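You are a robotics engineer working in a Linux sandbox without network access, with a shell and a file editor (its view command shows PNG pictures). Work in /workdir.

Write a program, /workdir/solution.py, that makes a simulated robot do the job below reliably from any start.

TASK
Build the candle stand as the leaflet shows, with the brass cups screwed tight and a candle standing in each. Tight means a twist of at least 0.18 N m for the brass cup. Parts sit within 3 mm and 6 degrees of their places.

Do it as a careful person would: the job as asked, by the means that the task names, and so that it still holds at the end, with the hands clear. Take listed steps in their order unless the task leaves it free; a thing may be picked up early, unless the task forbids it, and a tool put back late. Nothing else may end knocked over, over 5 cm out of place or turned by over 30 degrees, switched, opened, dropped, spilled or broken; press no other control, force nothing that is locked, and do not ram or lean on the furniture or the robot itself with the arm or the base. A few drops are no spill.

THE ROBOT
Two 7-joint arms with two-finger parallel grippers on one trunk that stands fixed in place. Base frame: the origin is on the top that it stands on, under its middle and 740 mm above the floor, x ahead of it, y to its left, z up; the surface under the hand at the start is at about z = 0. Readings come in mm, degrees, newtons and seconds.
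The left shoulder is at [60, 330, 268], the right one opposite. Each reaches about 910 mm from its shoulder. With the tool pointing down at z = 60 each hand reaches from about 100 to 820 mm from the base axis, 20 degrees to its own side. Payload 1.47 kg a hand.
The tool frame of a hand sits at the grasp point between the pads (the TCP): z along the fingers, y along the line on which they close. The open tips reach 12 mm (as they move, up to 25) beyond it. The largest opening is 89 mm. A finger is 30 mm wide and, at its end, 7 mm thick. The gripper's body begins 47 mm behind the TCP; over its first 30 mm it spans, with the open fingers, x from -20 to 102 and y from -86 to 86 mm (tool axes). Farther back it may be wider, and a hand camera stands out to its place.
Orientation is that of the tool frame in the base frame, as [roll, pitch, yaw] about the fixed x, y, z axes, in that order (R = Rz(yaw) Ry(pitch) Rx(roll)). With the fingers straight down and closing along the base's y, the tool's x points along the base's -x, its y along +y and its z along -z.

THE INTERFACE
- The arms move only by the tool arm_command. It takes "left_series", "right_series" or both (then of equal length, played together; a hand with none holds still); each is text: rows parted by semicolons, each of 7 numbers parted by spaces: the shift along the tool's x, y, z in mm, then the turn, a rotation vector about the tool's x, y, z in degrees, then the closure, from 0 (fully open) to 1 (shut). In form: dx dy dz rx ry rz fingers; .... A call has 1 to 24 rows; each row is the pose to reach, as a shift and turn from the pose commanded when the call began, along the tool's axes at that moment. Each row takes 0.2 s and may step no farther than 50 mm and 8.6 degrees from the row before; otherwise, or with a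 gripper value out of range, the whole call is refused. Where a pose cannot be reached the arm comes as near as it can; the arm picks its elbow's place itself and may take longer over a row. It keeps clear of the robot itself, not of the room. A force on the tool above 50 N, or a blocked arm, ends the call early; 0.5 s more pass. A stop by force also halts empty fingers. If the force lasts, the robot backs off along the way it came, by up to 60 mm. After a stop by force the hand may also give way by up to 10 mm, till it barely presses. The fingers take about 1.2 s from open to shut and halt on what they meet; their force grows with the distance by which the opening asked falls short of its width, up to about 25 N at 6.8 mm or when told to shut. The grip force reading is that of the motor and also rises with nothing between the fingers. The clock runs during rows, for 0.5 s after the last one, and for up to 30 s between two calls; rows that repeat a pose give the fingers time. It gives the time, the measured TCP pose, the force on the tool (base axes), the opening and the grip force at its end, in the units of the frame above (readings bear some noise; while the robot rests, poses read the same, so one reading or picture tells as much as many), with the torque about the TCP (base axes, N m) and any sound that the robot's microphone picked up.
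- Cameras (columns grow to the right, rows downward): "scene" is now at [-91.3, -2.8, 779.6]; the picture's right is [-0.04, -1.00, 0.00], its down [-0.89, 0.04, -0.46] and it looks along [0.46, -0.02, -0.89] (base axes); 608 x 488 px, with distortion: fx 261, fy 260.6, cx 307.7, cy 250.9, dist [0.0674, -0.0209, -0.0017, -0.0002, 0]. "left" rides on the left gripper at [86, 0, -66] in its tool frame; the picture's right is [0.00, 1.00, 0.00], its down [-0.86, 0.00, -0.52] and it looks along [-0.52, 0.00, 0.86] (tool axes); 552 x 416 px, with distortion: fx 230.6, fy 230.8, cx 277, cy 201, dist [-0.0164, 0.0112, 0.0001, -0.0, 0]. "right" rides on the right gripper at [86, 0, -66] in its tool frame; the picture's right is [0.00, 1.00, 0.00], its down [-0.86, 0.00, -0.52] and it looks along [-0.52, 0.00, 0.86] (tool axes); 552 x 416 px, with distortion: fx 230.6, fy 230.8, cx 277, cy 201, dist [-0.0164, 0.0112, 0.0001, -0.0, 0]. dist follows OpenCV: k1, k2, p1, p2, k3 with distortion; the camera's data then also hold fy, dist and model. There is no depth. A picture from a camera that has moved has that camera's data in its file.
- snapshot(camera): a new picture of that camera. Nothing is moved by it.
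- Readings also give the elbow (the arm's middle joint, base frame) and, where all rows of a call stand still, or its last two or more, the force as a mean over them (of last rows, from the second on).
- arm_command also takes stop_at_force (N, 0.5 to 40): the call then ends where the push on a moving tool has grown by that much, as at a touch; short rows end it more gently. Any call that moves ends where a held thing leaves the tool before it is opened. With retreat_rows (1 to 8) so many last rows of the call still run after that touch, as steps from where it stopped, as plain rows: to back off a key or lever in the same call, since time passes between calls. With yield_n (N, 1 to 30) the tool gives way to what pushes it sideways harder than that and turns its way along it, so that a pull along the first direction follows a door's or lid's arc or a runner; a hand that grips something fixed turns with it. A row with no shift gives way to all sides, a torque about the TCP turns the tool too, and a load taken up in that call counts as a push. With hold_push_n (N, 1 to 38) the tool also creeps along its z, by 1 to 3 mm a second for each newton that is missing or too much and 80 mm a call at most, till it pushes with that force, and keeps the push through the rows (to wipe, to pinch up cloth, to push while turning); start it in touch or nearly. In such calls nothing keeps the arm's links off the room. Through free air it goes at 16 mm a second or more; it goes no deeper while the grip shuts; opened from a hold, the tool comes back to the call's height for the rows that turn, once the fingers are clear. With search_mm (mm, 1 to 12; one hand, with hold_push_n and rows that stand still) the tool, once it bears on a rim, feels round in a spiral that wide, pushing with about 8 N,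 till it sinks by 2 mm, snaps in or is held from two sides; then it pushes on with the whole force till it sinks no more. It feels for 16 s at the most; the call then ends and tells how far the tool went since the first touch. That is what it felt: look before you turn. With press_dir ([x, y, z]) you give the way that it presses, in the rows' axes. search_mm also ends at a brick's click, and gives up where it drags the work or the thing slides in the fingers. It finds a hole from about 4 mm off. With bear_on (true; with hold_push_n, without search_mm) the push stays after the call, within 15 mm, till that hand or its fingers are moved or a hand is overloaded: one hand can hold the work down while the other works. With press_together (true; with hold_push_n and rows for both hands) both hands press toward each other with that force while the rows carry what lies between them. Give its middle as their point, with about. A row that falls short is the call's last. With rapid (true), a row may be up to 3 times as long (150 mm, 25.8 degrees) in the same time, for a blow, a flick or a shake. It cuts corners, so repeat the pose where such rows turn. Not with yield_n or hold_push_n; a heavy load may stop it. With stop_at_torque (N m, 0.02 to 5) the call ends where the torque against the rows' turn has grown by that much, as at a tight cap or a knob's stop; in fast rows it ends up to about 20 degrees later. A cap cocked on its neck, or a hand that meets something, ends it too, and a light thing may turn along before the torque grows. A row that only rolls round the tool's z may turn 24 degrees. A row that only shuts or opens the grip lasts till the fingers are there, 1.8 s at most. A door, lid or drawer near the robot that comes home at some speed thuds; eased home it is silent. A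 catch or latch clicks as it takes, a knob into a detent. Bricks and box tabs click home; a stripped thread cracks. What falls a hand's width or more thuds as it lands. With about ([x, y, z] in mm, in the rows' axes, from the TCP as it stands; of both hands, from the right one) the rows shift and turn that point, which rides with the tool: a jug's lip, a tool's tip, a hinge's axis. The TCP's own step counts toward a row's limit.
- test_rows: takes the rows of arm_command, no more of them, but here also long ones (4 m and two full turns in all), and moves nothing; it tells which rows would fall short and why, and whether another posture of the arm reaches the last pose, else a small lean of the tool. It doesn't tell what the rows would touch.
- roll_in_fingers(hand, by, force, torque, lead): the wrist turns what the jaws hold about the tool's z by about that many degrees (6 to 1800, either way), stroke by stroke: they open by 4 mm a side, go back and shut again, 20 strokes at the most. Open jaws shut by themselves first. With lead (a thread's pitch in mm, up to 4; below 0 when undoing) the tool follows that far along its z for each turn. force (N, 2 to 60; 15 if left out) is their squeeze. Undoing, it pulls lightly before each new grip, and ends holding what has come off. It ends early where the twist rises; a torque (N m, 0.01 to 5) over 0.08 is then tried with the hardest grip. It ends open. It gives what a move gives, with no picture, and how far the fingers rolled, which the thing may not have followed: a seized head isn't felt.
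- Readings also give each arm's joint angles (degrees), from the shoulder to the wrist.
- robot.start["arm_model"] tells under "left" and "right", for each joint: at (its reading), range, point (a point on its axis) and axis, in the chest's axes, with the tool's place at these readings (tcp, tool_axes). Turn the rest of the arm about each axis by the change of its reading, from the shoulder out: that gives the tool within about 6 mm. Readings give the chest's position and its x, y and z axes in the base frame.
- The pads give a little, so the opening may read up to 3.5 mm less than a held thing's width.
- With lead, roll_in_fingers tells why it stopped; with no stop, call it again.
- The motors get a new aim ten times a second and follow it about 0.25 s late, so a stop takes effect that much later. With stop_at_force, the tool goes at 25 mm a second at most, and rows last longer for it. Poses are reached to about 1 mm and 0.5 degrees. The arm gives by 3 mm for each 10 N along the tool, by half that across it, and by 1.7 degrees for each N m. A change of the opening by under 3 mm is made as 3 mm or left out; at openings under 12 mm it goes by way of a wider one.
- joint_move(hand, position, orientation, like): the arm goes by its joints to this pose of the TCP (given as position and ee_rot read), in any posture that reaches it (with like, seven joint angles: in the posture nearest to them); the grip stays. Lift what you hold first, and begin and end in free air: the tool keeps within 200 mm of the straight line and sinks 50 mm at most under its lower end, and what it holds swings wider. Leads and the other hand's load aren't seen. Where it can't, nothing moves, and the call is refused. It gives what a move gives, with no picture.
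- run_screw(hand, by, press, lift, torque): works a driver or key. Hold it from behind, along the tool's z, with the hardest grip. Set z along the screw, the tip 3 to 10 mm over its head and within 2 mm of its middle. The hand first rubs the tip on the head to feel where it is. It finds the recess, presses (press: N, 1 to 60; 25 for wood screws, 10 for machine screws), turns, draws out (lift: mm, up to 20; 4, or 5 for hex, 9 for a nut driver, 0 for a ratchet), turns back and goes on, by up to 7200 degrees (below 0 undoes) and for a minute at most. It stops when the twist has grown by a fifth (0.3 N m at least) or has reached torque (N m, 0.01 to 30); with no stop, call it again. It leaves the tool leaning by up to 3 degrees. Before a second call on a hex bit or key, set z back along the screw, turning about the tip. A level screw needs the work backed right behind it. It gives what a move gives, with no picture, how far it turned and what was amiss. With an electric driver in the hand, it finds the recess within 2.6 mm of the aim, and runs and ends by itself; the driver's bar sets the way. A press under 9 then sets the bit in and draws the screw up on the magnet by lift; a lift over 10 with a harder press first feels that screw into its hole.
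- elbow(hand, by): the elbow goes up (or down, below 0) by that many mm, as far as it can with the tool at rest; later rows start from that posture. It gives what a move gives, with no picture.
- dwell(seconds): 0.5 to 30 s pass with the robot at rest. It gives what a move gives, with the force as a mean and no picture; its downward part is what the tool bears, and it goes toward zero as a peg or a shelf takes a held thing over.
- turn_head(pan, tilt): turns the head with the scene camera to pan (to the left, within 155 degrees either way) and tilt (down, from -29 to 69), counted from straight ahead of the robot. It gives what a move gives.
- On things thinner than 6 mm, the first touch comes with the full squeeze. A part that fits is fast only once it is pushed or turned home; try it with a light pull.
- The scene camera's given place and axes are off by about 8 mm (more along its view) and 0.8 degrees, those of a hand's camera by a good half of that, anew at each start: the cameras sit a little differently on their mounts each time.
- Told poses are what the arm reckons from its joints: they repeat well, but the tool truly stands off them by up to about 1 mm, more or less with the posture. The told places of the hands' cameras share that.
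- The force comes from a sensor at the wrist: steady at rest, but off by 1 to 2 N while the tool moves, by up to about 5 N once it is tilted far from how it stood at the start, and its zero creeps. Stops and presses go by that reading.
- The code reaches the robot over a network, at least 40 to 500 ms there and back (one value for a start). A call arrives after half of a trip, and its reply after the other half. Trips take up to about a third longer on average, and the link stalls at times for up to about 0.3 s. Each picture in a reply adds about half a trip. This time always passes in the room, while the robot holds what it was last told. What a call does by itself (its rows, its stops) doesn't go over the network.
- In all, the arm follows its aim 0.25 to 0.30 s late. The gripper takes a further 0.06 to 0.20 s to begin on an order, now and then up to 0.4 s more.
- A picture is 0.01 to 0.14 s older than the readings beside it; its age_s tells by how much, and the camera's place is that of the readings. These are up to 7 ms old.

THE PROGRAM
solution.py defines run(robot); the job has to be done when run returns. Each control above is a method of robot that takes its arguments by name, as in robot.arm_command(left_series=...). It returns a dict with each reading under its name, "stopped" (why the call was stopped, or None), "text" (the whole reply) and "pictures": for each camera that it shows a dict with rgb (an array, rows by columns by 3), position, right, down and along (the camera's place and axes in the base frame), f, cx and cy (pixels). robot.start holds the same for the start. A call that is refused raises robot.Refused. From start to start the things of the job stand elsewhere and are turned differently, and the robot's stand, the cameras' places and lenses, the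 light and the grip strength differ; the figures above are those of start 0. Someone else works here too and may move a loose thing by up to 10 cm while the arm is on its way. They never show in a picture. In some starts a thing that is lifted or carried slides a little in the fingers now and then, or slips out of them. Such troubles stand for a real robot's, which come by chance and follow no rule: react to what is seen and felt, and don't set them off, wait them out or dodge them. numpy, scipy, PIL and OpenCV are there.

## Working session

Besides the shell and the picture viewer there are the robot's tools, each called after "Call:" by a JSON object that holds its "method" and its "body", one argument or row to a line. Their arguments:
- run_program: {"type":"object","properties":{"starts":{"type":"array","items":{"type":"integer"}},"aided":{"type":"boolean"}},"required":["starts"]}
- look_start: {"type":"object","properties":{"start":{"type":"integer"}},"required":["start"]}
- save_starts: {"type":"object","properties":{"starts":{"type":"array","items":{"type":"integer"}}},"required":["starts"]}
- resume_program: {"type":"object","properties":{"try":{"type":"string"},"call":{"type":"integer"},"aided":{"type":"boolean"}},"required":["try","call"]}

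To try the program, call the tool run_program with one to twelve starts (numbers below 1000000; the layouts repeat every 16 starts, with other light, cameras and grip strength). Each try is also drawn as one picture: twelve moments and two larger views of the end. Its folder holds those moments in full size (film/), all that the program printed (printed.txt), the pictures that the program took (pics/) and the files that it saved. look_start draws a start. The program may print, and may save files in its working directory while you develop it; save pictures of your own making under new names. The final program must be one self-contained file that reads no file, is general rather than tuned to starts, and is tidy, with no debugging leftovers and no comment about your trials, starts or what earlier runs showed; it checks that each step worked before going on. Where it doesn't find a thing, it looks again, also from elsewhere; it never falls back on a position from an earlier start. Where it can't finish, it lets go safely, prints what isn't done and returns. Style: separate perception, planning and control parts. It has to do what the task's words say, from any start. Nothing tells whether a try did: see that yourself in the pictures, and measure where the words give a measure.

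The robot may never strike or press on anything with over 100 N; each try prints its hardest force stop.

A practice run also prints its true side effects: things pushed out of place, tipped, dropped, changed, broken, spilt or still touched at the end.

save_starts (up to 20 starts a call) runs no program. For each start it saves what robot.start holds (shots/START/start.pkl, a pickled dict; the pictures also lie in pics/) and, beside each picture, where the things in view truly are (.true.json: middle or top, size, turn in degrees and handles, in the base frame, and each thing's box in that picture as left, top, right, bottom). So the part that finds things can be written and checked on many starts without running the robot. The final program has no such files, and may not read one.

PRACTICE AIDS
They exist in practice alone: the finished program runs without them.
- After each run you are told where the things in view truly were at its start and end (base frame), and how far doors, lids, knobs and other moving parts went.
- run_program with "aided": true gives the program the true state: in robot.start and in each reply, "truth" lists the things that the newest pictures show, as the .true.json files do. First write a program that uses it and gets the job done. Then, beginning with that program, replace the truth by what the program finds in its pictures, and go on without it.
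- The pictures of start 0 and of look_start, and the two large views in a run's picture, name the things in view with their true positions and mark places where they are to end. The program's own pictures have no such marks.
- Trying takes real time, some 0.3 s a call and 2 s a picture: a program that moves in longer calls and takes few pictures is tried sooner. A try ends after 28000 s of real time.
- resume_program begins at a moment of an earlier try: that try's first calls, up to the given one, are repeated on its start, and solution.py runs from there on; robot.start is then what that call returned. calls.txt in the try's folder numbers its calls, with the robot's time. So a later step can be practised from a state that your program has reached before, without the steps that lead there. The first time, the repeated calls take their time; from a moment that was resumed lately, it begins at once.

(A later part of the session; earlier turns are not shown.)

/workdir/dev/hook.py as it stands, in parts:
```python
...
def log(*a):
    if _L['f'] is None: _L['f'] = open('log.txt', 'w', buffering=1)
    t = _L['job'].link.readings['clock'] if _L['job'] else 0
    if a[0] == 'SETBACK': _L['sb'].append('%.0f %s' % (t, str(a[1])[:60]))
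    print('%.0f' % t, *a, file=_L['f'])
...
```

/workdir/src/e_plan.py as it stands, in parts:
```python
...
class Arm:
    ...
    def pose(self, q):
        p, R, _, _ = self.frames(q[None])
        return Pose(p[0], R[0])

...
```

Call:
{"method": "run_program", "body": {
  "starts": [0,1,4],
  "aided": true
}}

```text
start 0: the program ran to its end; ended at 719 s after 482 calls; force stops 0; side effects: candles cup2 is still touched; picture: runs/007_start0/film.png
truly, at the start (base frame, mm): candle stand base middle [306.0, 33.0, 83.0], turned -91.0 degrees; pine knob middle [441.0, 206.0, 26.0], turned 90.0 degrees; white ball middle [445.0, -123.0, 27.0], turned -44.0 degrees; pine knob middle [375.0, 378.0, 26.0], turned -29.0 degrees; grey disc middle [204.0, -231.0, 16.0], turned -90.0 degrees; white ball middle [375.0, -365.0, 27.0], turned 177.0 degrees; grey disc middle [279.0, 242.0, 19.0], turned 176.0 degrees; pine knob middle [163.0, -64.0, 17.0], turned 148.0 degrees; white ball middle [112.0, 86.0, 19.0], turned -120.0 degrees; red candle middle [509.0, -199.0, 68.0], turned -91.0 degrees; red candle middle [508.0, -259.0, 68.0], turned -91.0 degrees; red candle middle [508.0, -319.0, 68.0], turned -91.0 degrees; brass cup middle [423.0, 137.0, 27.0], turned 108.0 degrees; brass cup middle [485.0, 97.0, 27.0], turned 8.0 degrees; brass cup middle [513.0, 184.0, 27.0], turned -174.0 degrees; candle stand work board middle [391.0, 33.0, 15.0], turned -91.0 degrees
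truly, at the end (base frame, mm): candle stand base middle [305.0, 34.0, 83.0], turned -91.0 degrees; pine knob middle [304.0, -67.0, 54.0], turned 75.0 degrees; white ball middle [303.0, -66.0, 89.0], turned -17.0 degrees; pine knob middle [306.0, 33.0, 54.0], turned -79.0 degrees; grey disc middle [306.0, 33.0, 137.0], turned -143.0 degrees; white ball middle [307.0, 133.0, 89.0], turned -124.0 degrees; grey disc middle [306.0, 33.0, 81.0], turned 164.0 degrees; pine knob middle [308.0, 134.0, 54.0], turned 166.0 degrees; white ball middle [306.0, 33.0, 109.0], turned 149.0 degrees; red candle middle [509.0, -198.0, 68.0], turned -91.0 degrees; red candle middle [508.0, -258.0, 68.0], turned -91.0 degrees; red candle middle [508.0, -318.0, 68.0], turned -91.0 degrees; brass cup middle [303.0, -66.0, 125.0], turned 65.0 degrees; brass cup middle [308.0, 134.0, 125.0], turned 83.0 degrees; brass cup middle [451.0, 401.0, 427.0], turned -112.0 degrees
Giving up: the left hand did not get through (stopped in row 2 (left hand): the force on the tool changed by as much as was asked; the commanded pose now lies on the row's line, as far along as the tool got).
Not done: the cup on the outer rod.
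Not done: the cup on the middle rod.
Not done: the candle on the outer rod.
Not done: the candle on the outer rod.
Not done: the candle on the middle rod.
t 719 wall 1608 cpu 51|482 the cup turns without coming tight|512 the left hand did not get through (stopped in row 2 (left ha|546 the left hand did not get through (stopped in row 2 (left ha|580 the left hand did not get through (stopped in row 2 (left ha|617 the left hand did not get through (stopped in row 2 (left ha|651 the left hand did not get through (stopped in row 2 (left ha|683 the left hand did not get through (stopped in row 2 (left ha|716 the left hand did not get through (stopped in row 2 (left ha

start 1: the program ran to its end; ended at 220 s after 139 calls; force stops 0; side effects: candles knob1 is still touched; picture: runs/007_start1/film.png
truly, at the start (base frame, mm): candle stand base middle [139.0, 16.0, 81.0], turned -107.0 degrees; pine knob middle [336.0, -111.0, 26.0], turned 5.0 degrees; white ball middle [431.0, -128.0, 27.0], turned 12.0 degrees; pine knob middle [352.0, 239.0, 26.0], turned 131.0 degrees; grey disc middle [243.0, -316.0, 19.0], turned 46.0 degrees; white ball middle [393.0, -270.0, 27.0], turned 170.0 degrees; grey disc middle [223.0, 361.0, 19.0], turned 39.0 degrees; pine knob middle [-22.0, 102.0, 17.0], turned 74.0 degrees; white ball middle [269.0, -93.0, 27.0], turned 18.0 degrees; red candle middle [457.0, -254.0, 68.0], turned -90.0 degrees; red candle middle [457.0, -314.0, 68.0], turned -90.0 degrees; red candle middle [457.0, -374.0, 68.0], turned -90.0 degrees; brass cup middle [374.0, 80.0, 27.0], turned -151.0 degrees; brass cup middle [419.0, 192.0, 27.0], turned 81.0 degrees; brass cup middle [433.0, -26.0, 27.0], turned 158.0 degrees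; candle stand work board middle [337.0, -24.0, 15.0], turned -90.0 degrees
truly, at the end (base frame, mm): candle stand base middle [181.0, 15.0, 83.0], turned -95.0 degrees; pine knob middle [173.0, -84.0, 54.0], turned -3.0 degrees; white ball middle [431.0, -128.0, 27.0], turned 12.0 degrees; pine knob middle [189.0, 115.0, 54.0], turned 107.0 degrees; grey disc middle [243.0, -316.0, 19.0], turned 46.0 degrees; white ball middle [393.0, -270.0, 27.0], turned 170.0 degrees; grey disc middle [223.0, 361.0, 19.0], turned 39.0 degrees; pine knob middle [449.0, 401.0, 440.0], turned -16.0 degrees; white ball middle [269.0, -93.0, 27.0], turned 18.0 degrees; red candle middle [457.0, -254.0, 68.0], turned -90.0 degrees; red candle middle [457.0, -314.0, 68.0], turned -90.0 degrees; red candle middle [457.0, -374.0, 68.0], turned -90.0 degrees; brass cup middle [374.0, 80.0, 27.0], turned -151.0 degrees; brass cup middle [419.0, 192.0, 27.0], turned 81.0 degrees; brass cup middle [433.0, -26.0, 27.0], turned 158.0 degrees
Giving up: there is no place to put the knob down.
Not done: the knob on the middle rod.
Not done: the ball on the outer rod.
Not done: the ball on the outer rod.
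Not done: the disc on the middle rod.
Not done: the ball on the middle rod.
Not done: the disc on the middle rod.
Not done: the cup on the outer rod.
Not done: the cup on the outer rod.
Not done: the cup on the middle rod.
Not done: the candle on the outer rod.
Not done: the candle on the outer rod.
Not done: the candle on the middle rod.
t 220 wall 337 cpu 26|59 the stand is not where it was|210 there is no place to put the knob down|210 there is no place to put the knob down|210 there is no place to put the knob down|210 there is no place to put the knob down|210 there is no place to put the knob down|210 there is no place to put the knob down|210 there is no place to put the knob down

start 4: the program ran to its end; ended at 898 s after 508 calls; force stops 0; side effects: candles ball1 is still touched; picture: runs/007_start4/film.png
truly, at the start (base frame, mm): candle stand base middle [302.0, -124.0, 83.0], turned -90.0 degrees; pine knob middle [473.0, 27.0, 26.0], turned -50.0 degrees; white ball middle [433.0, -261.0, 27.0], turned -116.0 degrees; pine knob middle [483.0, 142.0, 26.0], turned 79.0 degrees; grey disc middle [120.0, -132.0, 10.0], turned 68.0 degrees; white ball middle [440.0, -396.0, 27.0], turned 11.0 degrees; grey disc middle [241.0, 252.0, 19.0], turned -176.0 degrees; pine knob middle [196.0, -92.0, 20.0], turned -117.0 degrees; white ball middle [305.0, -519.0, 27.0], turned -44.0 degrees; red candle middle [507.0, -354.0, 68.0], turned -90.0 degrees; red candle middle [507.0, -414.0, 68.0], turned -90.0 degrees; red candle middle [507.0, -474.0, 68.0], turned -90.0 degrees; brass cup middle [499.0, -108.0, 27.0], turned -100.0 degrees; brass cup middle [439.0, -45.0, 27.0], turned 81.0 degrees; brass cup middle [549.0,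 -246.0, 27.0], turned -98.0 degrees; candle stand work board middle [387.0, -124.0, 15.0], turned -90.0 degrees
truly, at the end (base frame, mm): candle stand base middle [301.0, -123.0, 83.0], turned -90.0 degrees; pine knob middle [301.0, -224.0, 54.0], turned -105.0 degrees; white ball middle [300.0, -224.0, 89.0], turned -103.0 degrees; pine knob middle [481.0, -70.0, 24.0], turned -131.0 degrees; grey disc middle [120.0, -132.0, 10.0], turned 68.0 degrees; white ball middle [440.0, -396.0, 27.0], turned 11.0 degrees; grey disc middle [241.0, 252.0, 19.0], turned -176.0 degrees; pine knob middle [301.0, -124.0, 54.0], turned -10.0 degrees; white ball middle [450.0, 399.0, 441.0], turned 89.0 degrees; red candle middle [507.0, -354.0, 68.0], turned -90.0 degrees; red candle middle [507.0, -414.0, 68.0], turned -90.0 degrees; red candle middle [507.0, -474.0, 68.0], turned -90.0 degrees; brass cup middle [499.0, -108.0, 27.0], turned -100.0 degrees; brass cup middle [439.0, -45.0, 27.0], turned 81.0 degrees; brass cup middle [549.0, -246.0, 27.0], turned -98.0 degrees
Giving up: the stand is not where it was.
Not done: the ball on the outer rod.
Not done: the disc on the middle rod.
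Not done: the ball on the middle rod.
Not done: the disc on the middle rod.
Not done: the cup on the outer rod.
Not done: the cup on the outer rod.
Not done: the cup on the middle rod.
Not done: the candle on the outer rod.
Not done: the candle on the outer rod.
Not done: the candle on the middle rod.
t 898 wall 1283 cpu 77|99 the knob on the outer rod did not go on|270 the stand is not where it was|358 the stand is not where it was|445 the stand is not where it was|532 the stand is not where it was|620 the stand is not where it was|712 the stand is not where it was|804 the stand is not where it was
```

```bash
cd /workdir; cat > dev/lg.sh <<'E'
#!/bin/bash
# usage: lg.sh run_dir from to [all]
f=/workdir/runs/$1/log.txt
awk -v a=$2 -v b=$3 '$1>=a && $1<=b' $f | { [ -z "$4" ] && grep -vE '^[0-9]+   \. |^[0-9]+ test' || cat; } | sed -E "s/  +/ /g; s/\[ /[/g; s/ \]/]/g; s/the force on the tool changed by as much as was asked.*/FORCE/; s/stopped in row/row/; s/ \((left|right) hand\)//; s/'//g; s/stop_at_//; s/the commanded pose.*//" | cut -c1-${W:-210}
E
chmod +x dev/lg.sh; dev/lg.sh 007_start0 30 100; grep " test " runs/007_start0/log.txt | cut -d' ' -f2- | sort | uniq -c; grep -E "insert|felt|SEAT" runs/007_start0/log.txt | head -34 | sed 's/  */ /g'
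```

```text
31 pic 11 l base[306, 33, 83] y-91 T0
35 pic 12 l base[306, 33, 83] y-91 T0
37 pic 13 l base[306, 33, 83] y-91 T0
43 pic 14 l base[306, 33, 83] y-91 T0
45 mounts [-0.1 2.6 2.2 -0.1 0.3 -0.3] [-7.5 1.2 -2. -0.2 0.3 -0.]
45 find_stand [0.87] [305.3 33.4 35.7] 0.1
45 WORLD stand [305.3 33.4 37.] tilt 0.0 missing [] knob[440 206 26] T0 q0.99 knob[374 378 26] T0 q0.99 knob[163 -63 17] T0 q0.97 ball[375 -366 26] T0 q0.99 ball[112 86 18] T37 q0.96 ball[445 -123 26] T0 q0.90 
45 FETCH knob [440.2 206.1 26.] tilt 0 left cost 1.5 lean 0 pitch 0 [0. 0. 9.6] True
61 pic 15 l base[306, 33, 83] y-91 T0 knob[441, 206, 26] y90 T0
61 refit knob [440.4 206.4 26.] [0.2 0.3 -0.] tilt 0/0 q 0.99
63 pic 16 l base[306, 33, 83] y-91 T0 knob[441, 206, 26] y90 T0
63 refit knob [440.6 206. 26.] [0.2 -0.4 -0.] tilt 0/0 q 0.82
73 pic 17 l base[306, 33, 83] y-91 T0 knob[305, -67, 221] y89 T0
73 held knob [-0. -0.2 9.6] [0. -0.2 0.] pitch 0.1/0.4 q 0.72 at [304. -67.2 220.4]
73 track [-0.1 -0.6 0.] [-0. 0. 0.] sup 0.91 0.88 rod [304.7 -67.2 37.]
75 pic 18 l base[306, 33, 83] y-91 T0 knob[304, -68, 158] y89 T0
75 held knob [0.4 0.3 9.6] [0.4 0.5 0.] pitch 0.4/0.9 q 0.76 at [304. -67.8 157.5]
75 track [0. -0.1 0.] [-0.1 0.1 0.] sup 0.91 0.88 rod [304.6 -67.2 37.]
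79 insert not in 13.5 of 64.0 off [-0.3 -0.1]
81 pic 19 l base[306, 33, 83] y-91 T0 knob[305, -67, 54] y76 T0
81 track [0.4 -0.1 0.] [-0.1 0. 0.] sup 0.91 0.87 rod [304.7 -67.3 37.]
81 SEAT knob on the outer rod q 0.89 h 0.6
83 FETCH knob [162.7 -63.2 16.9] tilt 0 left cost 1.5 lean 0 pitch 0 [0. 0. 9.6] True
86 pic 20 l base[306, 33, 83] y-91 T0 knob[163, -64, 17] y148 T0
86 refit knob [162.2 -63.2 16.9] [-0.5 0. -0.] tilt 0/0 q 0.95
89 pic 21 l base[306, 33, 83] y-91 T0 knob[163, -64, 17] y148 T0
89 refit knob [162.5 -63.7 16.9] [0.3 -0.5 -0.] tilt 0/0 q 0.60
99 pic 22 l base[306, 33, 83] y-91 T0 knob[307, 133, 220] y177 T0
99 held knob [1.6 0.5 9.7] [1.3 0.5 -0.] pitch 0.1/0.4 q 0.85 at [307.5 132.2 220.6]
99 track [-0.2 1. 0.] [-0.2 -0.3 0.] sup 0.81 0.85 rod [306.2 133.3 37.]
     40 test every row is in reach
79 insert not in 13.5 of 64.0 off [-0.3 -0.1]
81 SEAT knob on the outer rod q 0.89 h 0.6
106 insert not in 35.2 of 64.0 off [-0.1 -0.6]
109 SEAT knob on the outer rod q 0.88 h 0.3
134 insert not in 64.1 of 64.0 off [ 0.1 -0.3]
136 SEAT knob on the middle rod q 0.88 h 0.1
161 insert not in 1.0 of 44.5 off [ 0.1 -0.9]
163 felt yielding in 20.3
165 insert yielding in 35.2 of 44.5 off [0.1 0.1]
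167 SEAT ball on the outer rod q 0.99 h -0.2
195 insert not in 44.8 of 44.5 off [-0.3 0.1]
197 SEAT ball on the outer rod q 1.00 h 0.1
222 insert not in 26.4 of 63.0 off [ 0.6 -0.6]
225 SEAT disc on the middle rod q 0.77 h 0.2
251 insert not in 30.5 of 64.5 off [ 0.2 -0.2]
253 SEAT ball on the middle rod q 0.82 h -0.4
282 insert not in 1.4 of 28.5 off [ 0. -0.3]
284 felt yielding in 19.1
285 insert yielding in 20.7 of 28.5 off [1. 0.8]
288 SEAT disc on the middle rod q 0.73 h -0.5
311 insert not in 0.2 of 8.0 off [-0.9 0.4]
313 felt yielding in 0.2
314 insert yielding in 0.6 of 8.0 off [0.3 1. ]
322 felt searching in 5.5
323 insert searching in 5.5 of 8.0 off [0.7 3.1]
374 SEAT cup on the outer rod q 0.95 h -0.2
403 insert not in 5.1 of 8.0 off [0.2 0. ]
```

```bash
cd /workdir; grep -E "stroke|tighten" runs/007_start0/log.txt | sed 's/  */ /g' | cut -c1-130 | head -60
```

```text
326 stroke 138 138 z 151.1 [-2.3 0.7 3.5] [0.1 0. 0. ] 28.1 [ 44. 5. 15. 125. -2. 51. -139.] None
335 stroke 276 414 z 150.0 [-0.5 -0.2 3.1] [0.1 0. 0. ] 28.4 [ 37. 5. 22. 125. -2. 51. -138.] None
344 stroke 276 690 z 149.4 [-0.7 -0.2 3.2] [0.2 0. 0. ] 28.7 [ 32. 5. 27. 125. -3. 50. -138.] None
354 stroke 276 966 z 148.6 [-0.2 -0.4 2.8] [0.2 0. 0. ] 28.4 [ 37. 5. 22. 125. -2. 50. -138.] None
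362 stroke 255 1221 z 147.8 [ 0.6 -0.9 0.6] [ 0.1 0.1 -0.1] 27.5 [ 32. 6. 26. 125. -3. 50. -117.] stopped in row 12 (left hand): t
363 tighten 0.020 [-0.6 1.3 4.2] [-0. 0.1 -0. ] lag 0.0
364 tighten 0.060 [-0.9 1.5 4.7] [0.2 0. 0.1] lag 0.3
365 tighten 0.050 [-0.7 1.1 4.5] [0.1 0. 0.1] lag 0.3
366 tighten 0.110 [-1. 1.7 4.5] [0.1 0. 0.1] lag 0.2
367 tighten 0.050 [-0.9 1. 4.4] [0.2 0.1 0.1] lag 0.4
368 tighten 0.160 [-1.1 0.9 4.1] [0.1 0.1 0.2] lag 0.4
369 tighten 0.200 [-0.9 1.1 4.2] [0.1 0. 0.2] lag 0.5
370 tighten 0.230 [-0.9 1.3 4.4] [0.1 0.1 0.2] lag 0.6
371 tighten 0.270 [-1.3 1.4 4.5] [0.1 0. 0.3] lag 0.5
372 tighten 0.290 [-1.5 1.1 4.4] [0.2 0. 0.3] lag 0.8
406 stroke 138 138 z 151.4 [-1. -3.7 4.5] [-0.1 0.1 0. ] 28.4 [ 71. 15. -10. 112. 3. 53. 139.] None
416 stroke 276 414 z 150.7 [ 0.8 -0.9 3.5] [-0. 0.1 0. ] 28.4 [ 69. 15. -8. 112. 2. 53. 139.] None
425 stroke 276 690 z 150.0 [-0.1 -2.7 4.9] [-0.1 0.1 0. ] 28.7 [ 71. 15. -9. 112. 3. 53. 139.] None
435 stroke 276 966 z 149.3 [-0.5 -2.1 4.7] [-0.1 0.1 0. ] 28.7 [ 70. 15. -8. 112. 2. 53. 139.] None
444 stroke 276 1242 z 149.0 [-0.8 -3.2 6.9] [-0.1 0.1 0. ] 28.7 [ 68. 15. -7. 112. 2. 53. 139.] None
454 stroke 276 1518 z 148.8 [-0.2 -2.2 6.9] [-0.1 0.2 0. ] 28.4 [ 68. 15. -7. 112. 2. 53. 139.] None
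463 stroke 276 1794 z 148.5 [-0.1 -3. 8.3] [-0. 0.2 0. ] 28.1 [ 68. 15. -6. 112. 2. 52. 139.] None
473 stroke 276 2070 z 148.4 [ 0.8 -1.4 8. ] [-0.2 0.2 0. ] 28.7 [ 67. 15. -6. 112. 2. 52. 139.] None
482 stroke 276 2346 z 148.4 [-0.7 -5.1 11.5] [-0. 0.2 0. ] 28.1 [ 67. 15. -5. 112. 1. 52. 140.] None
```

```bash
cd /workdir; W=170 dev/lg.sh 007_start0 305 326 all;  W=170 dev/lg.sh 007_start0 430 446 all; W=170 dev/lg.sh 007_start0 480 513 all | grep -v "  \. .* joint"; grep -iE "sound|crack|click|thud" runs/007_start*/log.txt | head
```

```text
306 . 199 arm_c l [305.6, -66.6, 182.3] w 28.1 F [0.2, -0.7, -1.0] q [53 2 6 122 0 55 -2] 
306 pic 58 l base[306, 33, 83] y-91 T0 knob[305, -67, 54] y76 T0 ball[305, -67, 89] y-16 T0 cup[306, -67, 159] y77 T0
306 held cup [-0.7 0.5 23.1] [0.1 0.3 0.1] pitch 0.4/0.5 q 0.89 at [304.8 -66.4 159.2]
306 track [0.1 -0.2 0.] [-0.1 0. 0.] sup 0.89 1.00 rod [304.4 -67.3 37.]
309 . 201 arm_c l [305.7, -67.3, 160.4] w 28.1 F [0.3, -0.6, -0.8] q [53 4 6 124 0 51 -2] {force: 6}
310 . 202 arm_c l [304.5, -68.3, 159.9] w 28.1 F [0.3, -0.4, -0.8] q [53 4 6 124 0 51 -2] 
311 . 203 arm_c l [304.8, -68.3, 156.9] w 28.1 F [0.2, -0.5, 0.1] q [53 4 6 124 0 51 -2] {force: 4} row 3: FORCE
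311 insert not in 0.2 of 8.0 off [-0.9 0.4]
313 . 204 arm_c l [304.9, -68.4, 156.9] w 28.1 F [0.1, -1.4, 6.7] q [52 4 6 124 0 51 -2] {hold_push_n: 8, yield_n: 1}
313 felt yielding in 0.2
314 . 205 arm_c l [304.3, -67.1, 156.5] w 28.1 F [0.8, -0.3, -0.8] q [52 4 6 125 0 51 -2] {force: 4} row 2: FORCE
314 insert yielding in 0.6 of 8.0 off [0.3 1.]
322 . 206 arm_c l [302.2, -67.0, 151.6] w 28.1 F [-0.3, -0.3, 0.4] q [52 5 6 125 -1 51 -1] {hold_push_n: 5, search_mm: 4} the left tool went since the first touch: [-1.9,
322 felt searching in 5.5
323 . 207 arm_c l [302.2, -66.9, 151.6] w 28.1 F [-0.2, -0.6, 0.2] q [52 5 6 125 0 51 -1] {force: 4} row 1: FORCE
323 insert searching in 5.5 of 8.0 off [0.7 3.1]
324 . 208 arm_c l [302.2, -66.9, 151.6] w 28.1 F [-0.6, 0.2, 2.4] q [52 5 6 125 0 51 -1] 
326 . 209 arm_c l [301.8, -66.7, 151.1] w 28.1 F [-2.3, 0.7, 3.5] q [44 5 15 125 -2 51 -139] {torque: 0.1}
326 stroke 138 138 z 151.1 [-2.3 0.7 3.5] [0.1 0. 0.] 28.1 [44. 5. 15. 125. -2. 51. -139.] None
430 . 268 arm_c r [306.5, 132.7, 148.9] w 38.3 F [-0.2, -1.6, 2.4] q [40 16 23 112 -8 52 -130] 
432 . 269 arm_c r [307.1, 132.7, 150.5] w 28.7 F [0.3, -2.4, 4.6] q [40 16 23 112 -8 53 -130] 
435 . 270 arm_c r [307.1, 132.9, 149.3] w 28.7 F [-0.5, -2.1, 4.7] q [70 15 -8 112 2 53 139] {torque: 0.1}
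435 stroke 276 966 z 149.3 [-0.5 -2.1 4.7] [-0.1 0.1 0.] 28.7 [70. 15. -8. 112. 2. 53. 139.] None
436 . 271 arm_c r [307.1, 132.8, 149.2] w 38.0 F [0.1, -0.5, 0.5] q [70 15 -8 112 2 53 139] 
440 . 272 arm_c r [306.7, 132.8, 147.9] w 38.3 F [0.0, -1.7, 3.3] q [39 16 24 112 -9 52 -129] 
441 . 273 arm_c r [306.7, 133.1, 150.0] w 28.7 F [-1.1, -3.2, 6.9] q [39 16 24 112 -9 53 -129] 
444 . 274 arm_c r [307.2, 133.1, 149.0] w 28.7 F [-0.8, -3.2, 6.9] q [68 15 -7 112 2 53 139] {torque: 0.1}
444 stroke 276 1242 z 149.0 [-0.8 -3.2 6.9] [-0.1 0.1 0.] 28.7 [68. 15. -7. 112. 2. 53. 139.] None
446 . 275 arm_c r [307.2, 133.0, 148.9] w 38.0 F [0.0, -0.6, 0.7] q [68 15 -7 112 2 53 139] 
482 . 290 arm_c r [307.4, 133.4, 148.4] w 28.1 F [-0.7, -5.1, 11.5] q [67 15 -5 112 1 52 140] {torque: 0.1}
482 stroke 276 2346 z 148.4 [-0.7 -5.1 11.5] [-0. 0.2 0.] 28.1 [67. 15. -5. 112. 1. 52. 140.] None
482 SETBACK the cup turns without coming tight
484 . 291 arm_c r [307.4, 133.4, 148.4] w 42.9 F [0.4, -0.8, 0.6] q [67 15 -5 112 1 52 139] 
485 . 292 arm_c r [306.5, 132.7, 199.9] w 42.9 F [0.1, -0.5, 1.0] q [67 11 -5 108 1 60 140] 
485 pic 64 r base[305, 34, 83] y-91 T0 ball[307, 133, 89] y-123 T0 knob[308, 134, 54] y166 T0 cup[307, 134, 125] y83 T0
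485 noticed cup [297.1 207.2 28.7] tilt 118 q 0.66
485 FETCH cup [512.1 184.2 27.] tilt 0 left cost 1.1 lean 0 pitch 0 [0. 0. 22.6] True
492 . 294 joint r [450.2, -400.5, 450.7] w 42.9 F [0.3, -0.7, 0.8] q [-9 -11 -1 92 0 99 -10] 
494 . 295 joint l [512.2, 185.1, 230.0] w 42.3 F [0.3, -1.0, -0.1] q [9 1 9 115 0 64 -42] 
494 test every row is in reach
496 . 296 arm_c l [511.9, 183.9, 229.9] w 47.3 F [0.0, -1.0, -0.2] q [9 1 9 115 0 64 -42] 
496 pic 65 l base[305, 34, 83] y-91 T0 cup[513, 185, 27] y-174 T0
496 refit cup [512.4 184.5 27.] [0.3 0.3 0.] tilt 0/0 q 0.99
499 . 298 arm_c l [512.0, 184.0, 104.2] w 47.3 F [0.1, -1.0, 0.0] q [9 11 9 125 -2 44 -40] 
499 pic 66 l base[305, 34, 83] y-91 T0 cup[513, 185, 27] y-174 T0
499 refit cup [512.5 184.4 27.1] [0.2 -0.1 0.1] tilt 0/0 q 0.99
502 . 300 arm_c l [512.3, 184.2, 49.3] w 47.3 F [0.0, -0.8, -0.2] q [10 18 8 127 -4 35 -39] {force: 6}
504 . 301 arm_c l [512.6, 184.2, 49.8] w 28.4 F [1.2, -0.3, 0.6] q [10 18 8 127 -4 35 -39] 
505 . 302 arm_c l [512.6, 183.9, 104.4] w 28.4 F [0.1, -0.7, -1.0] q [9 11 9 125 -2 44 -40] 
507 . 303 arm_c l [512.4, 184.5, 229.7] w 28.4 F [0.0, -0.6, -1.5] q [8 1 10 115 0 64 -42] 
509 . 304 joint l [307.1, 132.9, 229.9] w 28.4 F [0.0, -0.7, -1.1] q [39 -31 0 145 0 66 -7] 
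509 test every row is in reach
509 pic 67 l base[305, 34, 83] y-91 T0 ball[307, 133, 89] y-123 T0 knob[308, 134, 54] y166 T0 cup[307, 134, 125] y83 T0 cup[308, 133, 207] y-160 T0
509 held cup [-0. 0.2 22.7] [0.2 0.2 0.] pitch 0.0/0.5 q 0.99 at [307. 132.8 207.2]
509 track [-0.6 0.9 0.] [-0.2 -0.5 0.] sup 0.67 0.57 rod [307.1 133. 37.]
510 . 306 arm_c l [307.7, 133.5, 181.3] w 28.4 F [0.2, -0.6, -1.4] q [39 -28 -1 151 0 56 -7] 
510 pic 68 l base[305, 34, 83] y-91 T0 ball[307, 133, 89] y-123 T0 knob[308, 134, 54] y166 T0 cup[307, 134, 125] y83 T0 cup[308, 133, 158] y-160 T1
510 held cup [-0.3 0.7 22.7] [-0.3 0.5 -0.] pitch 0.5/0.4 q 0.89 at [307.1 133.1 158.6]
510 track [0.2 0.8 0.] [-0.2 -0.9 0.] sup 0.65 0.62 rod [307. 132.9 37.]
512 . 308 arm_c l [307.7, 133.3, 172.3] w 28.4 F [-0.6, -0.5, 0.6] q [39 -27 -1 152 0 54 -7] {force: 6} row 2: FORCE
512 SETBACK the left hand did not get through (row 2: FORCE
513 . 309 arm_c l [307.3, 133.2, 224.9] w 28.4 F [-0.1, -1.0, -1.0] q [39 -31 0 146 0 64 -7] 
513 pic 69 l base[305, 34, 83] y-91 T0 ball[307, 133, 89] y-123 T0 knob[308, 134, 54] y166 T0 cup[307, 134, 125] y83 T0 cup[308, 133, 202] y-159 T0
513 held cup [-0.2 0.4 22.7] [0.1 -0.3 0.] pitch 0.4/0.7 q 0.99 at [306.9 133. 202.2]
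```

```bash
cd /workdir; W=200 dev/lg.sh 007_start4 60 101 all | grep -v "test every"; W=260 dev/lg.sh 007_start4 255 272; W=200 dev/lg.sh 007_start1 44 60 all; dev/lg.sh 007_start1 175 212 | head -14
```

```text
65 . 28 joint l [482.0, 142.9, 229.3] w 88.8 F [-0.2, -0.3, 0.1] q [10 -1 14 118 0 64 -6] 
67 . 29 arm_c l [482.9, 143.0, 229.9] w 54.0 F [0.3, 0.1, 0.0] q [10 -1 13 118 0 63 -6] 
67 pic 15 l base[302, -124, 83] y-90 T0 knob[483, 142, 26] y79 T0
67 refit knob [482.7 143.1 26.1] [0.2 0.1 -0.] tilt 0/0 q 0.99
69 . 31 arm_c l [482.5, 142.6, 90.2] w 54.0 F [0.1, 0.0, 0.1] q [11 11 13 129 -4 41 -3] 
69 pic 16 l base[302, -124, 83] y-90 T0 knob[483, 142, 26] y79 T0
69 refit knob [483.1 142.7 26.1] [0.5 -0.5 -0.] tilt 0/0 q 0.89
73 . 33 arm_c l [483.4, 142.7, 35.5] w 54.0 F [0.1, -0.1, 0.0] q [12 18 12 130 -7 33 -1] {force: 6}
75 . 34 arm_c l [483.4, 142.7, 35.8] w 34.8 F [0.1, -0.1, 0.0] q [12 18 12 130 -7 33 -1] 
76 . 35 arm_c l [483.7, 142.5, 91.5] w 34.8 F [0.2, 0.0, -0.1] q [11 11 13 129 -4 41 -3] 
78 . 36 arm_c l [483.1, 142.9, 229.8] w 34.8 F [-0.1, 0.3, -0.2] q [10 -1 13 118 0 63 -6] 
80 . 37 joint l [301.5, -224.1, 230.3] w 34.8 F [0.0, 0.3, -0.3] q [67 27 -1 81 0 73 6] 
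80 pic 17 l base[302, -124, 83] y-90 T0 knob[302, -224, 220] y48 T1
80 held knob [-0.5 -0.2 10.5] [-0.3 -0.2 0.8] pitch 0.1/0.2 q 0.62 at [301.5 -223.5 219.8]
80 track [0.7 -0.9 0.] [-0.1 0. 0.] sup 0.87 0.70 rod [302.4 -224.6 37.]
83 . 39 arm_c l [302.6, -225.5, 168.3] w 34.8 F [0.0, -0.2, 0.1] q [67 29 0 87 0 64 7] 
83 pic 18 l base[302, -124, 83] y-90 T0 knob[302, -225, 159] y48 T1
83 held knob [-1.1 0. 10.5] [-0.6 0.2 -0.] pitch 0.2/0.6 q 0.60 at [302.1 -224.5 157.8]
83 track [0.1 0.3 0.] [-0.1 0.1 0.] sup 0.84 0.73 rod [302.6 -224.3 37.]
85 . 41 arm_c l [303.6, -224.9, 146.1] w 34.8 F [0.3, 0.2, 0.0] q [66 31 0 88 0 61 6] {force: 6}
86 . 42 arm_c l [303.1, -225.9, 147.2] w 34.8 F [0.2, 0.1, 0.0] q [66 31 0 88 0 62 6] 
88 . 43 arm_c l [303.1, -226.0, 143.0] w 34.8 F [0.0, 0.4, 0.8] q [66 31 0 88 0 61 6] {force: 4} row 3: FORCE
88 insert not in 0.5 of 65.0 off [-0.7 0.1]
90 . 44 arm_c l [303.3, -226.5, 142.9] w 34.8 F [-0.1, 1.0, 8.0] q [66 31 0 89 0 60 6] {hold_push_n: 8, yield_n: 1}
90 felt yielding in 0.6
92 . 45 arm_c l [304.8, -228.9, 139.7] w 34.8 F [0.2, 0.3, -0.1] q [66 31 0 89 0 59 6] {force: 4} row 4: FORCE
92 insert yielding in 3.8 of 65.0 off [-3.8 -1.6]
98 . 46 arm_c l [303.8, -227.0, 133.4] w 34.8 F [-0.2, 0.2, 1.3] q [66 32 1 89 0 59 6] {hold_push_n: 5, search_mm: 4} the left tool went since the first touch: [-0.9, 1.8, -3.3] row 2: it sank and bea
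98 felt searching in 10.1
99 . 47 arm_c l [303.8, -227.1, 133.5] w 34.8 F [-0.2, 0.2, 1.0] q [66 32 1 89 0 59 6] {force: 4} row 2: FORCE
99 insert searching in 10.0 of 65.0 off [-1.9 -0.6]
99 SETBACK the knob on the outer rod did not go on
101 . 48 arm_c l [304.1, -226.8, 224.5] w 34.8 F [0.3, 0.1, -0.1] q [65 28 2 80 0 72 7] 
101 pic 19 l base[301, -124, 83] y-90 T0 knob[305, -230, 218] y46 T26
101 held knob [3.2 0.9 6.6] [4.3 0.9 -3.9] pitch 0.6/25.9 q 0.89 at [304.8 -230. 217.8]
256 pic 40 r base[301, -123, 83] y-90 T0 ball[305, -519, 27] y-44 T0
256 refit ball [304.8 -518.7 26.9] [0.2 -0.5 -0.] tilt 0/1 q 1.00
258 pic 41 r base[301, -123, 83] y-90 T0 ball[305, -519, 27] y-44 T0
258 refit ball [305. -519.1 26.9] [0.2 -0.4 -0.] tilt 0/0 q 0.97
270 pic 42 r base[301, -123, 83] y-90 T0 ball[301, -24, 220] y45 T0
270 held ball [-1.7 0.4 11.9] [-2.1 0.4 1.8] pitch 0.1/1.0 q 0.79 at [299.2 -24.9 218.1]
270 track [-0.1 0.7 0.] [-0.1 0.1 0.] sup 0.73 0.36 rod [300.5 -23. 37.]
270 SETBACK the stand is not where it was
270 pic 43 r base[301, -123, 83] y-90 T0 ball[301, -24, 220] y45 T0
270 held ball [-1.6 0.6 11.9] [0.1 0.2 -0.] pitch 1.0/0.4 q 0.82 at [299.4 -25. 218.1]
57 . 28 joint l [130.7, 16.0, 214.5] w 88.8 F [-0.1, 0.0, -0.2] q [78 -29 2 147 -5 62 6] 
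57 test every row is in reach
57 LEVEL [144.1 15.5 35.4] [180.1 15.5 37.] left
59 . 29 arm_c l [131.0, 15.9, 214.9] w 36.5 F [0.0, -0.2, 0.1] q [78 -29 2 147 -4 62 5] 
59 pic 15 l base[139, 16, 81] y-107 T5
59 track [-0.1 1.2 0.] [-0.4 -0.2 0.] sup 0.62 0.41 rod [143.5 16.6 35.4]
59 SETBACK the stand is not where it was
178 pic 37 r base[181, 15, 83] y-95 T0 knob[188, 114, 220] y110 T1
178 held knob [0. 0.3 9.9] [0.3 0.3 -0.1] pitch 0.2/0.1 q 0.86 at [188.5 114.3 219.5]
178 track [0.6 1. 0.] [0.1 0. 0.] sup 0.94 0.94 rod [189.8 115. 37.]
179 pic 38 r base[181, 15, 83] y-95 T0 knob[189, 115, 159] y110 T1
179 held knob [-0. -0.2 9.8] [-0. -0.5 -0.1] pitch 0.1/0.4 q 0.83 at [189.8 115.8 158.9]
179 track [0.1 0.2 0.] [0. 0. 0.] sup 0.86 0.89 rod [189.6 115.3 37.]
185 insert not in 64.1 of 64.0 off [0.4 -0.7]
188 pic 39 r base[181, 15, 83] y-95 T0 knob[189, 115, 54] y107 T0
188 track [-0. 0.5 0.] [0. 0. 0.] sup 0.85 0.86 rod [189.5 115.8 37.]
188 SEAT knob on the outer rod q 0.88 h 0.4
189 FETCH knob [-22. 101.2 17.1] tilt 0 left cost 6.8 lean 0 pitch 0 [0. 0. 9.6] True
199 pic 40 l base[181, 15, 83] y-95 T0 knob[-22, 102, 17] y74 T0
199 refit knob [-22.7 102.7 17.1] [-0.7 1.6 -0.] tilt 0/0 q 0.94
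202 pic 41 l base[181, 15, 83] y-95 T0 knob[-22, 102, 17] y74 T0
```

```bash
cd /workdir; W=200 dev/lg.sh 007_start4 101 256 | grep -vE "refit|pic" | cut -c1-150; W=200 dev/lg.sh 007_start1 199 211 all| head -22; grep -E "^[0-9]+ (track|LEVEL)" runs/007_start1/log.txt | head -5
```

```text
101 held knob [3.2 0.9 6.6] [4.3 0.9 -3.9] pitch 0.6/25.9 q 0.89 at [304.8 -230. 217.8]
115 FETCH knob [472.7 27.4 25.8] tilt 0 left cost 2.0 lean 0 pitch 0 [0. 0. 9.6] True
134 held knob [-0.2 0.1 9.7] [-0.2 0.1 0.] pitch 0.0/0.4 q 0.63 at [303.7 -223.2 220.]
134 track [-0.8 0.6 0.] [-0. 0. 0.] sup 0.87 0.70 rod [301.1 -223.6 37.]
137 held knob [-0.7 -0.2 9.7] [-0.4 -0.3 0.] pitch 0.4/0.5 q 0.61 at [301. -223.1 157.8]
137 track [0.1 -0.4 0.] [-0.1 0.1 0.] sup 0.83 0.71 rod [301. -224. 37.]
141 insert not in 0.7 of 64.0 off [-0. -0.1]
143 felt yielding in 18.7
146 insert yielding in 65.1 of 64.0 off [1.2 0.3]
149 track [0.3 0.2 0.] [-0.1 0.1 0.] sup 0.85 0.79 rod [301. -223.8 37.]
149 SEAT knob on the outer rod q 0.81 h 0.7
150 FETCH knob [388.3 97.9 26.] tilt 0 left cost 1.1 lean 0 pitch 0 [0. 0. 9.6] True
168 held knob [-0.4 -0.4 9.3] [-0.7 -0.4 -0.] pitch 0.0/0.4 q 0.73 at [301.6 -23.3 220.3]
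168 track [-0.2 0.7 0.] [-0.1 -0.1 0.] sup 0.87 0.83 rod [301.8 -23.2 37.]
170 held knob [-5. -0.3 15.3] [-4.6 0.2 6.] pitch 0.4/8.3 q 0.62 at [299.7 -19.2 152.4]
170 track [0.1 0.1 0.] [-0.2 -0.1 0.] sup 0.74 0.74 rod [301.8 -23.2 37.]
174 insert not in 6.4 of 70.0 off [0.1 -0.3]
176 felt yielding in 7.4
178 insert yielding in 19.0 of 70.0 off [-3.7 -2.8]
181 track [0.2 0.4 0.] [-0.2 -0.1 0.] sup 0.58 0.31 rod [301.4 -22.9 37.]
181 SEAT knob on the outer rod q 0.00 h -0.4
183 FETCH knob [195. -91.6 20.5] tilt 26 left cost 4.0 lean 26 pitch 0 [4. 0. 9.6] True
202 held knob [3.3 -0.5 9.2] [-0.7 -0.5 -0.] pitch 0.2/2.0 q 0.55 at [301.4 -122.7 220.7]
202 track [-0.1 0.4 0.] [-0.2 -0.1 0.] sup 0.68 0.80 rod [300.8 -122.9 37.]
204 held knob [3.5 -0.7 9.2] [0.2 -0.2 0.] pitch 2.0/2.2 q 0.61 at [300.8 -122.7 197.6]
204 track [0.3 0.1 0.] [-0.2 -0.1 0.] sup 0.70 0.84 rod [300.9 -122.9 37.]
209 insert not in 12.6 of 64.0 off [-0.5 -0.1]
212 track [0.1 0.1 0.] [-0.1 -0.2 0.] sup 0.68 0.73 rod [300.9 -122.9 37.]
212 SEAT knob on the middle rod q 0.76 h 0.0
212 FETCH ball [432. -260.2 26.8] tilt 0 right cost 2.2 lean 0 pitch 0 [0. 0. 9.7] True
221 noticed knob [478.4 -69.9 25.] tilt 106 q 0.77
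234 held ball [0.3 0. 9.7] [0.6 0. 0.] pitch 0.0/0.2 q 0.95 at [300.9 -223.2 220.1]
234 track [-0.6 -1. 0.] [-0. 0.2 0.] sup 0.63 0.84 rod [300. -223.7 37.]
237 held ball [0.5 0.2 9.7] [0.2 0.2 0.] pitch 0.2/0.8 q 0.86 at [299.5 -224.1 159.5]
237 track [0.1 -0.1 0.] [0. 0.1 0.] sup 0.65 0.82 rod [299.9 -223.8 37.]
241 insert not in 0.5 of 44.5 off [0. 1.2]
244 felt yielding in 23.4
246 insert yielding in 44.1 of 44.5 off [0.6 -0.3]
249 track [-0.1 -0. 0.] [-0. -0. 0.] sup 0.64 1.00 rod [299.7 -223.8 37.]
249 SEAT ball on the outer rod q 1.00 h 0.1
250 FETCH ball [304.6 -518.2 26.9] tilt 0 right cost 1.4 lean 0 pitch 0 [0. 0. 9.7] True
199 . 115 arm_c l [-21.6, 101.2, 230.1] w 54.0 F [0.4, 0.2, 0.1] q [109 -48 0 155 0 73 -160] 
199 pic 40 l base[181, 15, 83] y-95 T0 knob[-22, 102, 17] y74 T0
199 refit knob [-22.7 102.7 17.1] [-0.7 1.6 -0.] tilt 0/0 q 0.94
202 . 117 arm_c l [-22.5, 102.8, 81.9] w 54.0 F [0.5, 0.4, 0.1] q [110 -32 1 172 0 40 -160] 
202 pic 41 l base[181, 15, 83] y-95 T0 knob[-22, 102, 17] y74 T0
202 refit knob [-21.8 104.1 17.] [1. 1.3 -0.1] tilt 0/0 q 0.74
205 . 119 arm_c l [-21.2, 104.5, 26.6] w 54.0 F [0.3, 0.1, 0.5] q [109 -17 1 175 0 22 -160] {force: 6}
206 . 120 arm_c l [-21.3, 104.5, 26.7] w 36.5 F [0.4, 0.1, 0.7] q [109 -17 1 175 0 22 -160] 
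208 . 121 arm_c l [-22.0, 104.5, 82.3] w 36.5 F [0.6, 0.0, -0.1] q [110 -33 0 173 0 40 -160] 
210 . 122 arm_c l [-21.0, 104.7, 230.0] w 36.5 F [0.2, -0.1, 0.1] q [110 -49 0 155 0 74 -160] 
210 pic 42 l base[181, 15, 83] y-95 T0 knob[-21, 102, 220] y74 T0
210 held knob [-0.4 0. 9.7] [0. 0. -0.] pitch 0.0/0.0 q 0.00 at [-21. 104.3 220.3]
210 SETBACK there is no place to put the knob down
210 pic 43 l base[181, 15, 83] y-95 T0 knob[-21, 102, 220] y74 T0
210 held knob [-0.4 0. 9.7] [0. 0. -0.] pitch 0.0/0.0 q 0.00 at [-21. 104.3 220.3]
210 SETBACK there is no place to put the knob down
210 pic 44 l base[181, 15, 83] y-95 T0 knob[-21, 102, 220] y74 T0
210 held knob [-0.4 0. 9.7] [0. 0. -0.] pitch 0.0/0.0 q 0.00 at [-21. 104.3 220.3]
210 SETBACK there is no place to put the knob down
210 pic 45 l base[181, 15, 83] y-95 T0 knob[-21, 102, 220] y74 T0
210 held knob [-0.4 0. 9.7] [0. 0. -0.] pitch 0.0/0.0 q 0.00 at [-21. 104.3 220.3]
210 SETBACK there is no place to put the knob down
57 LEVEL [144.1  15.5  35.4] [180.1  15.5  37. ] left
59 track [-0.1  1.2  0. ] [-0.4 -0.2  0. ] sup 0.62 0.41 rod [143.5  16.6  35.4]
110 LEVEL [143.8  15.6  35.1] [179.8  15.6  37. ] left
112 track [0.1 1.2 0. ] [-0.3 -0.1  0. ] sup 0.65 0.47 rod [143.6  16.7  35.1]
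127 track [ 0.5 -0.3  0. ] [-0.3 -0.1  0. ] sup 0.77 0.61 rod [180.3  16.1  37. ]
```

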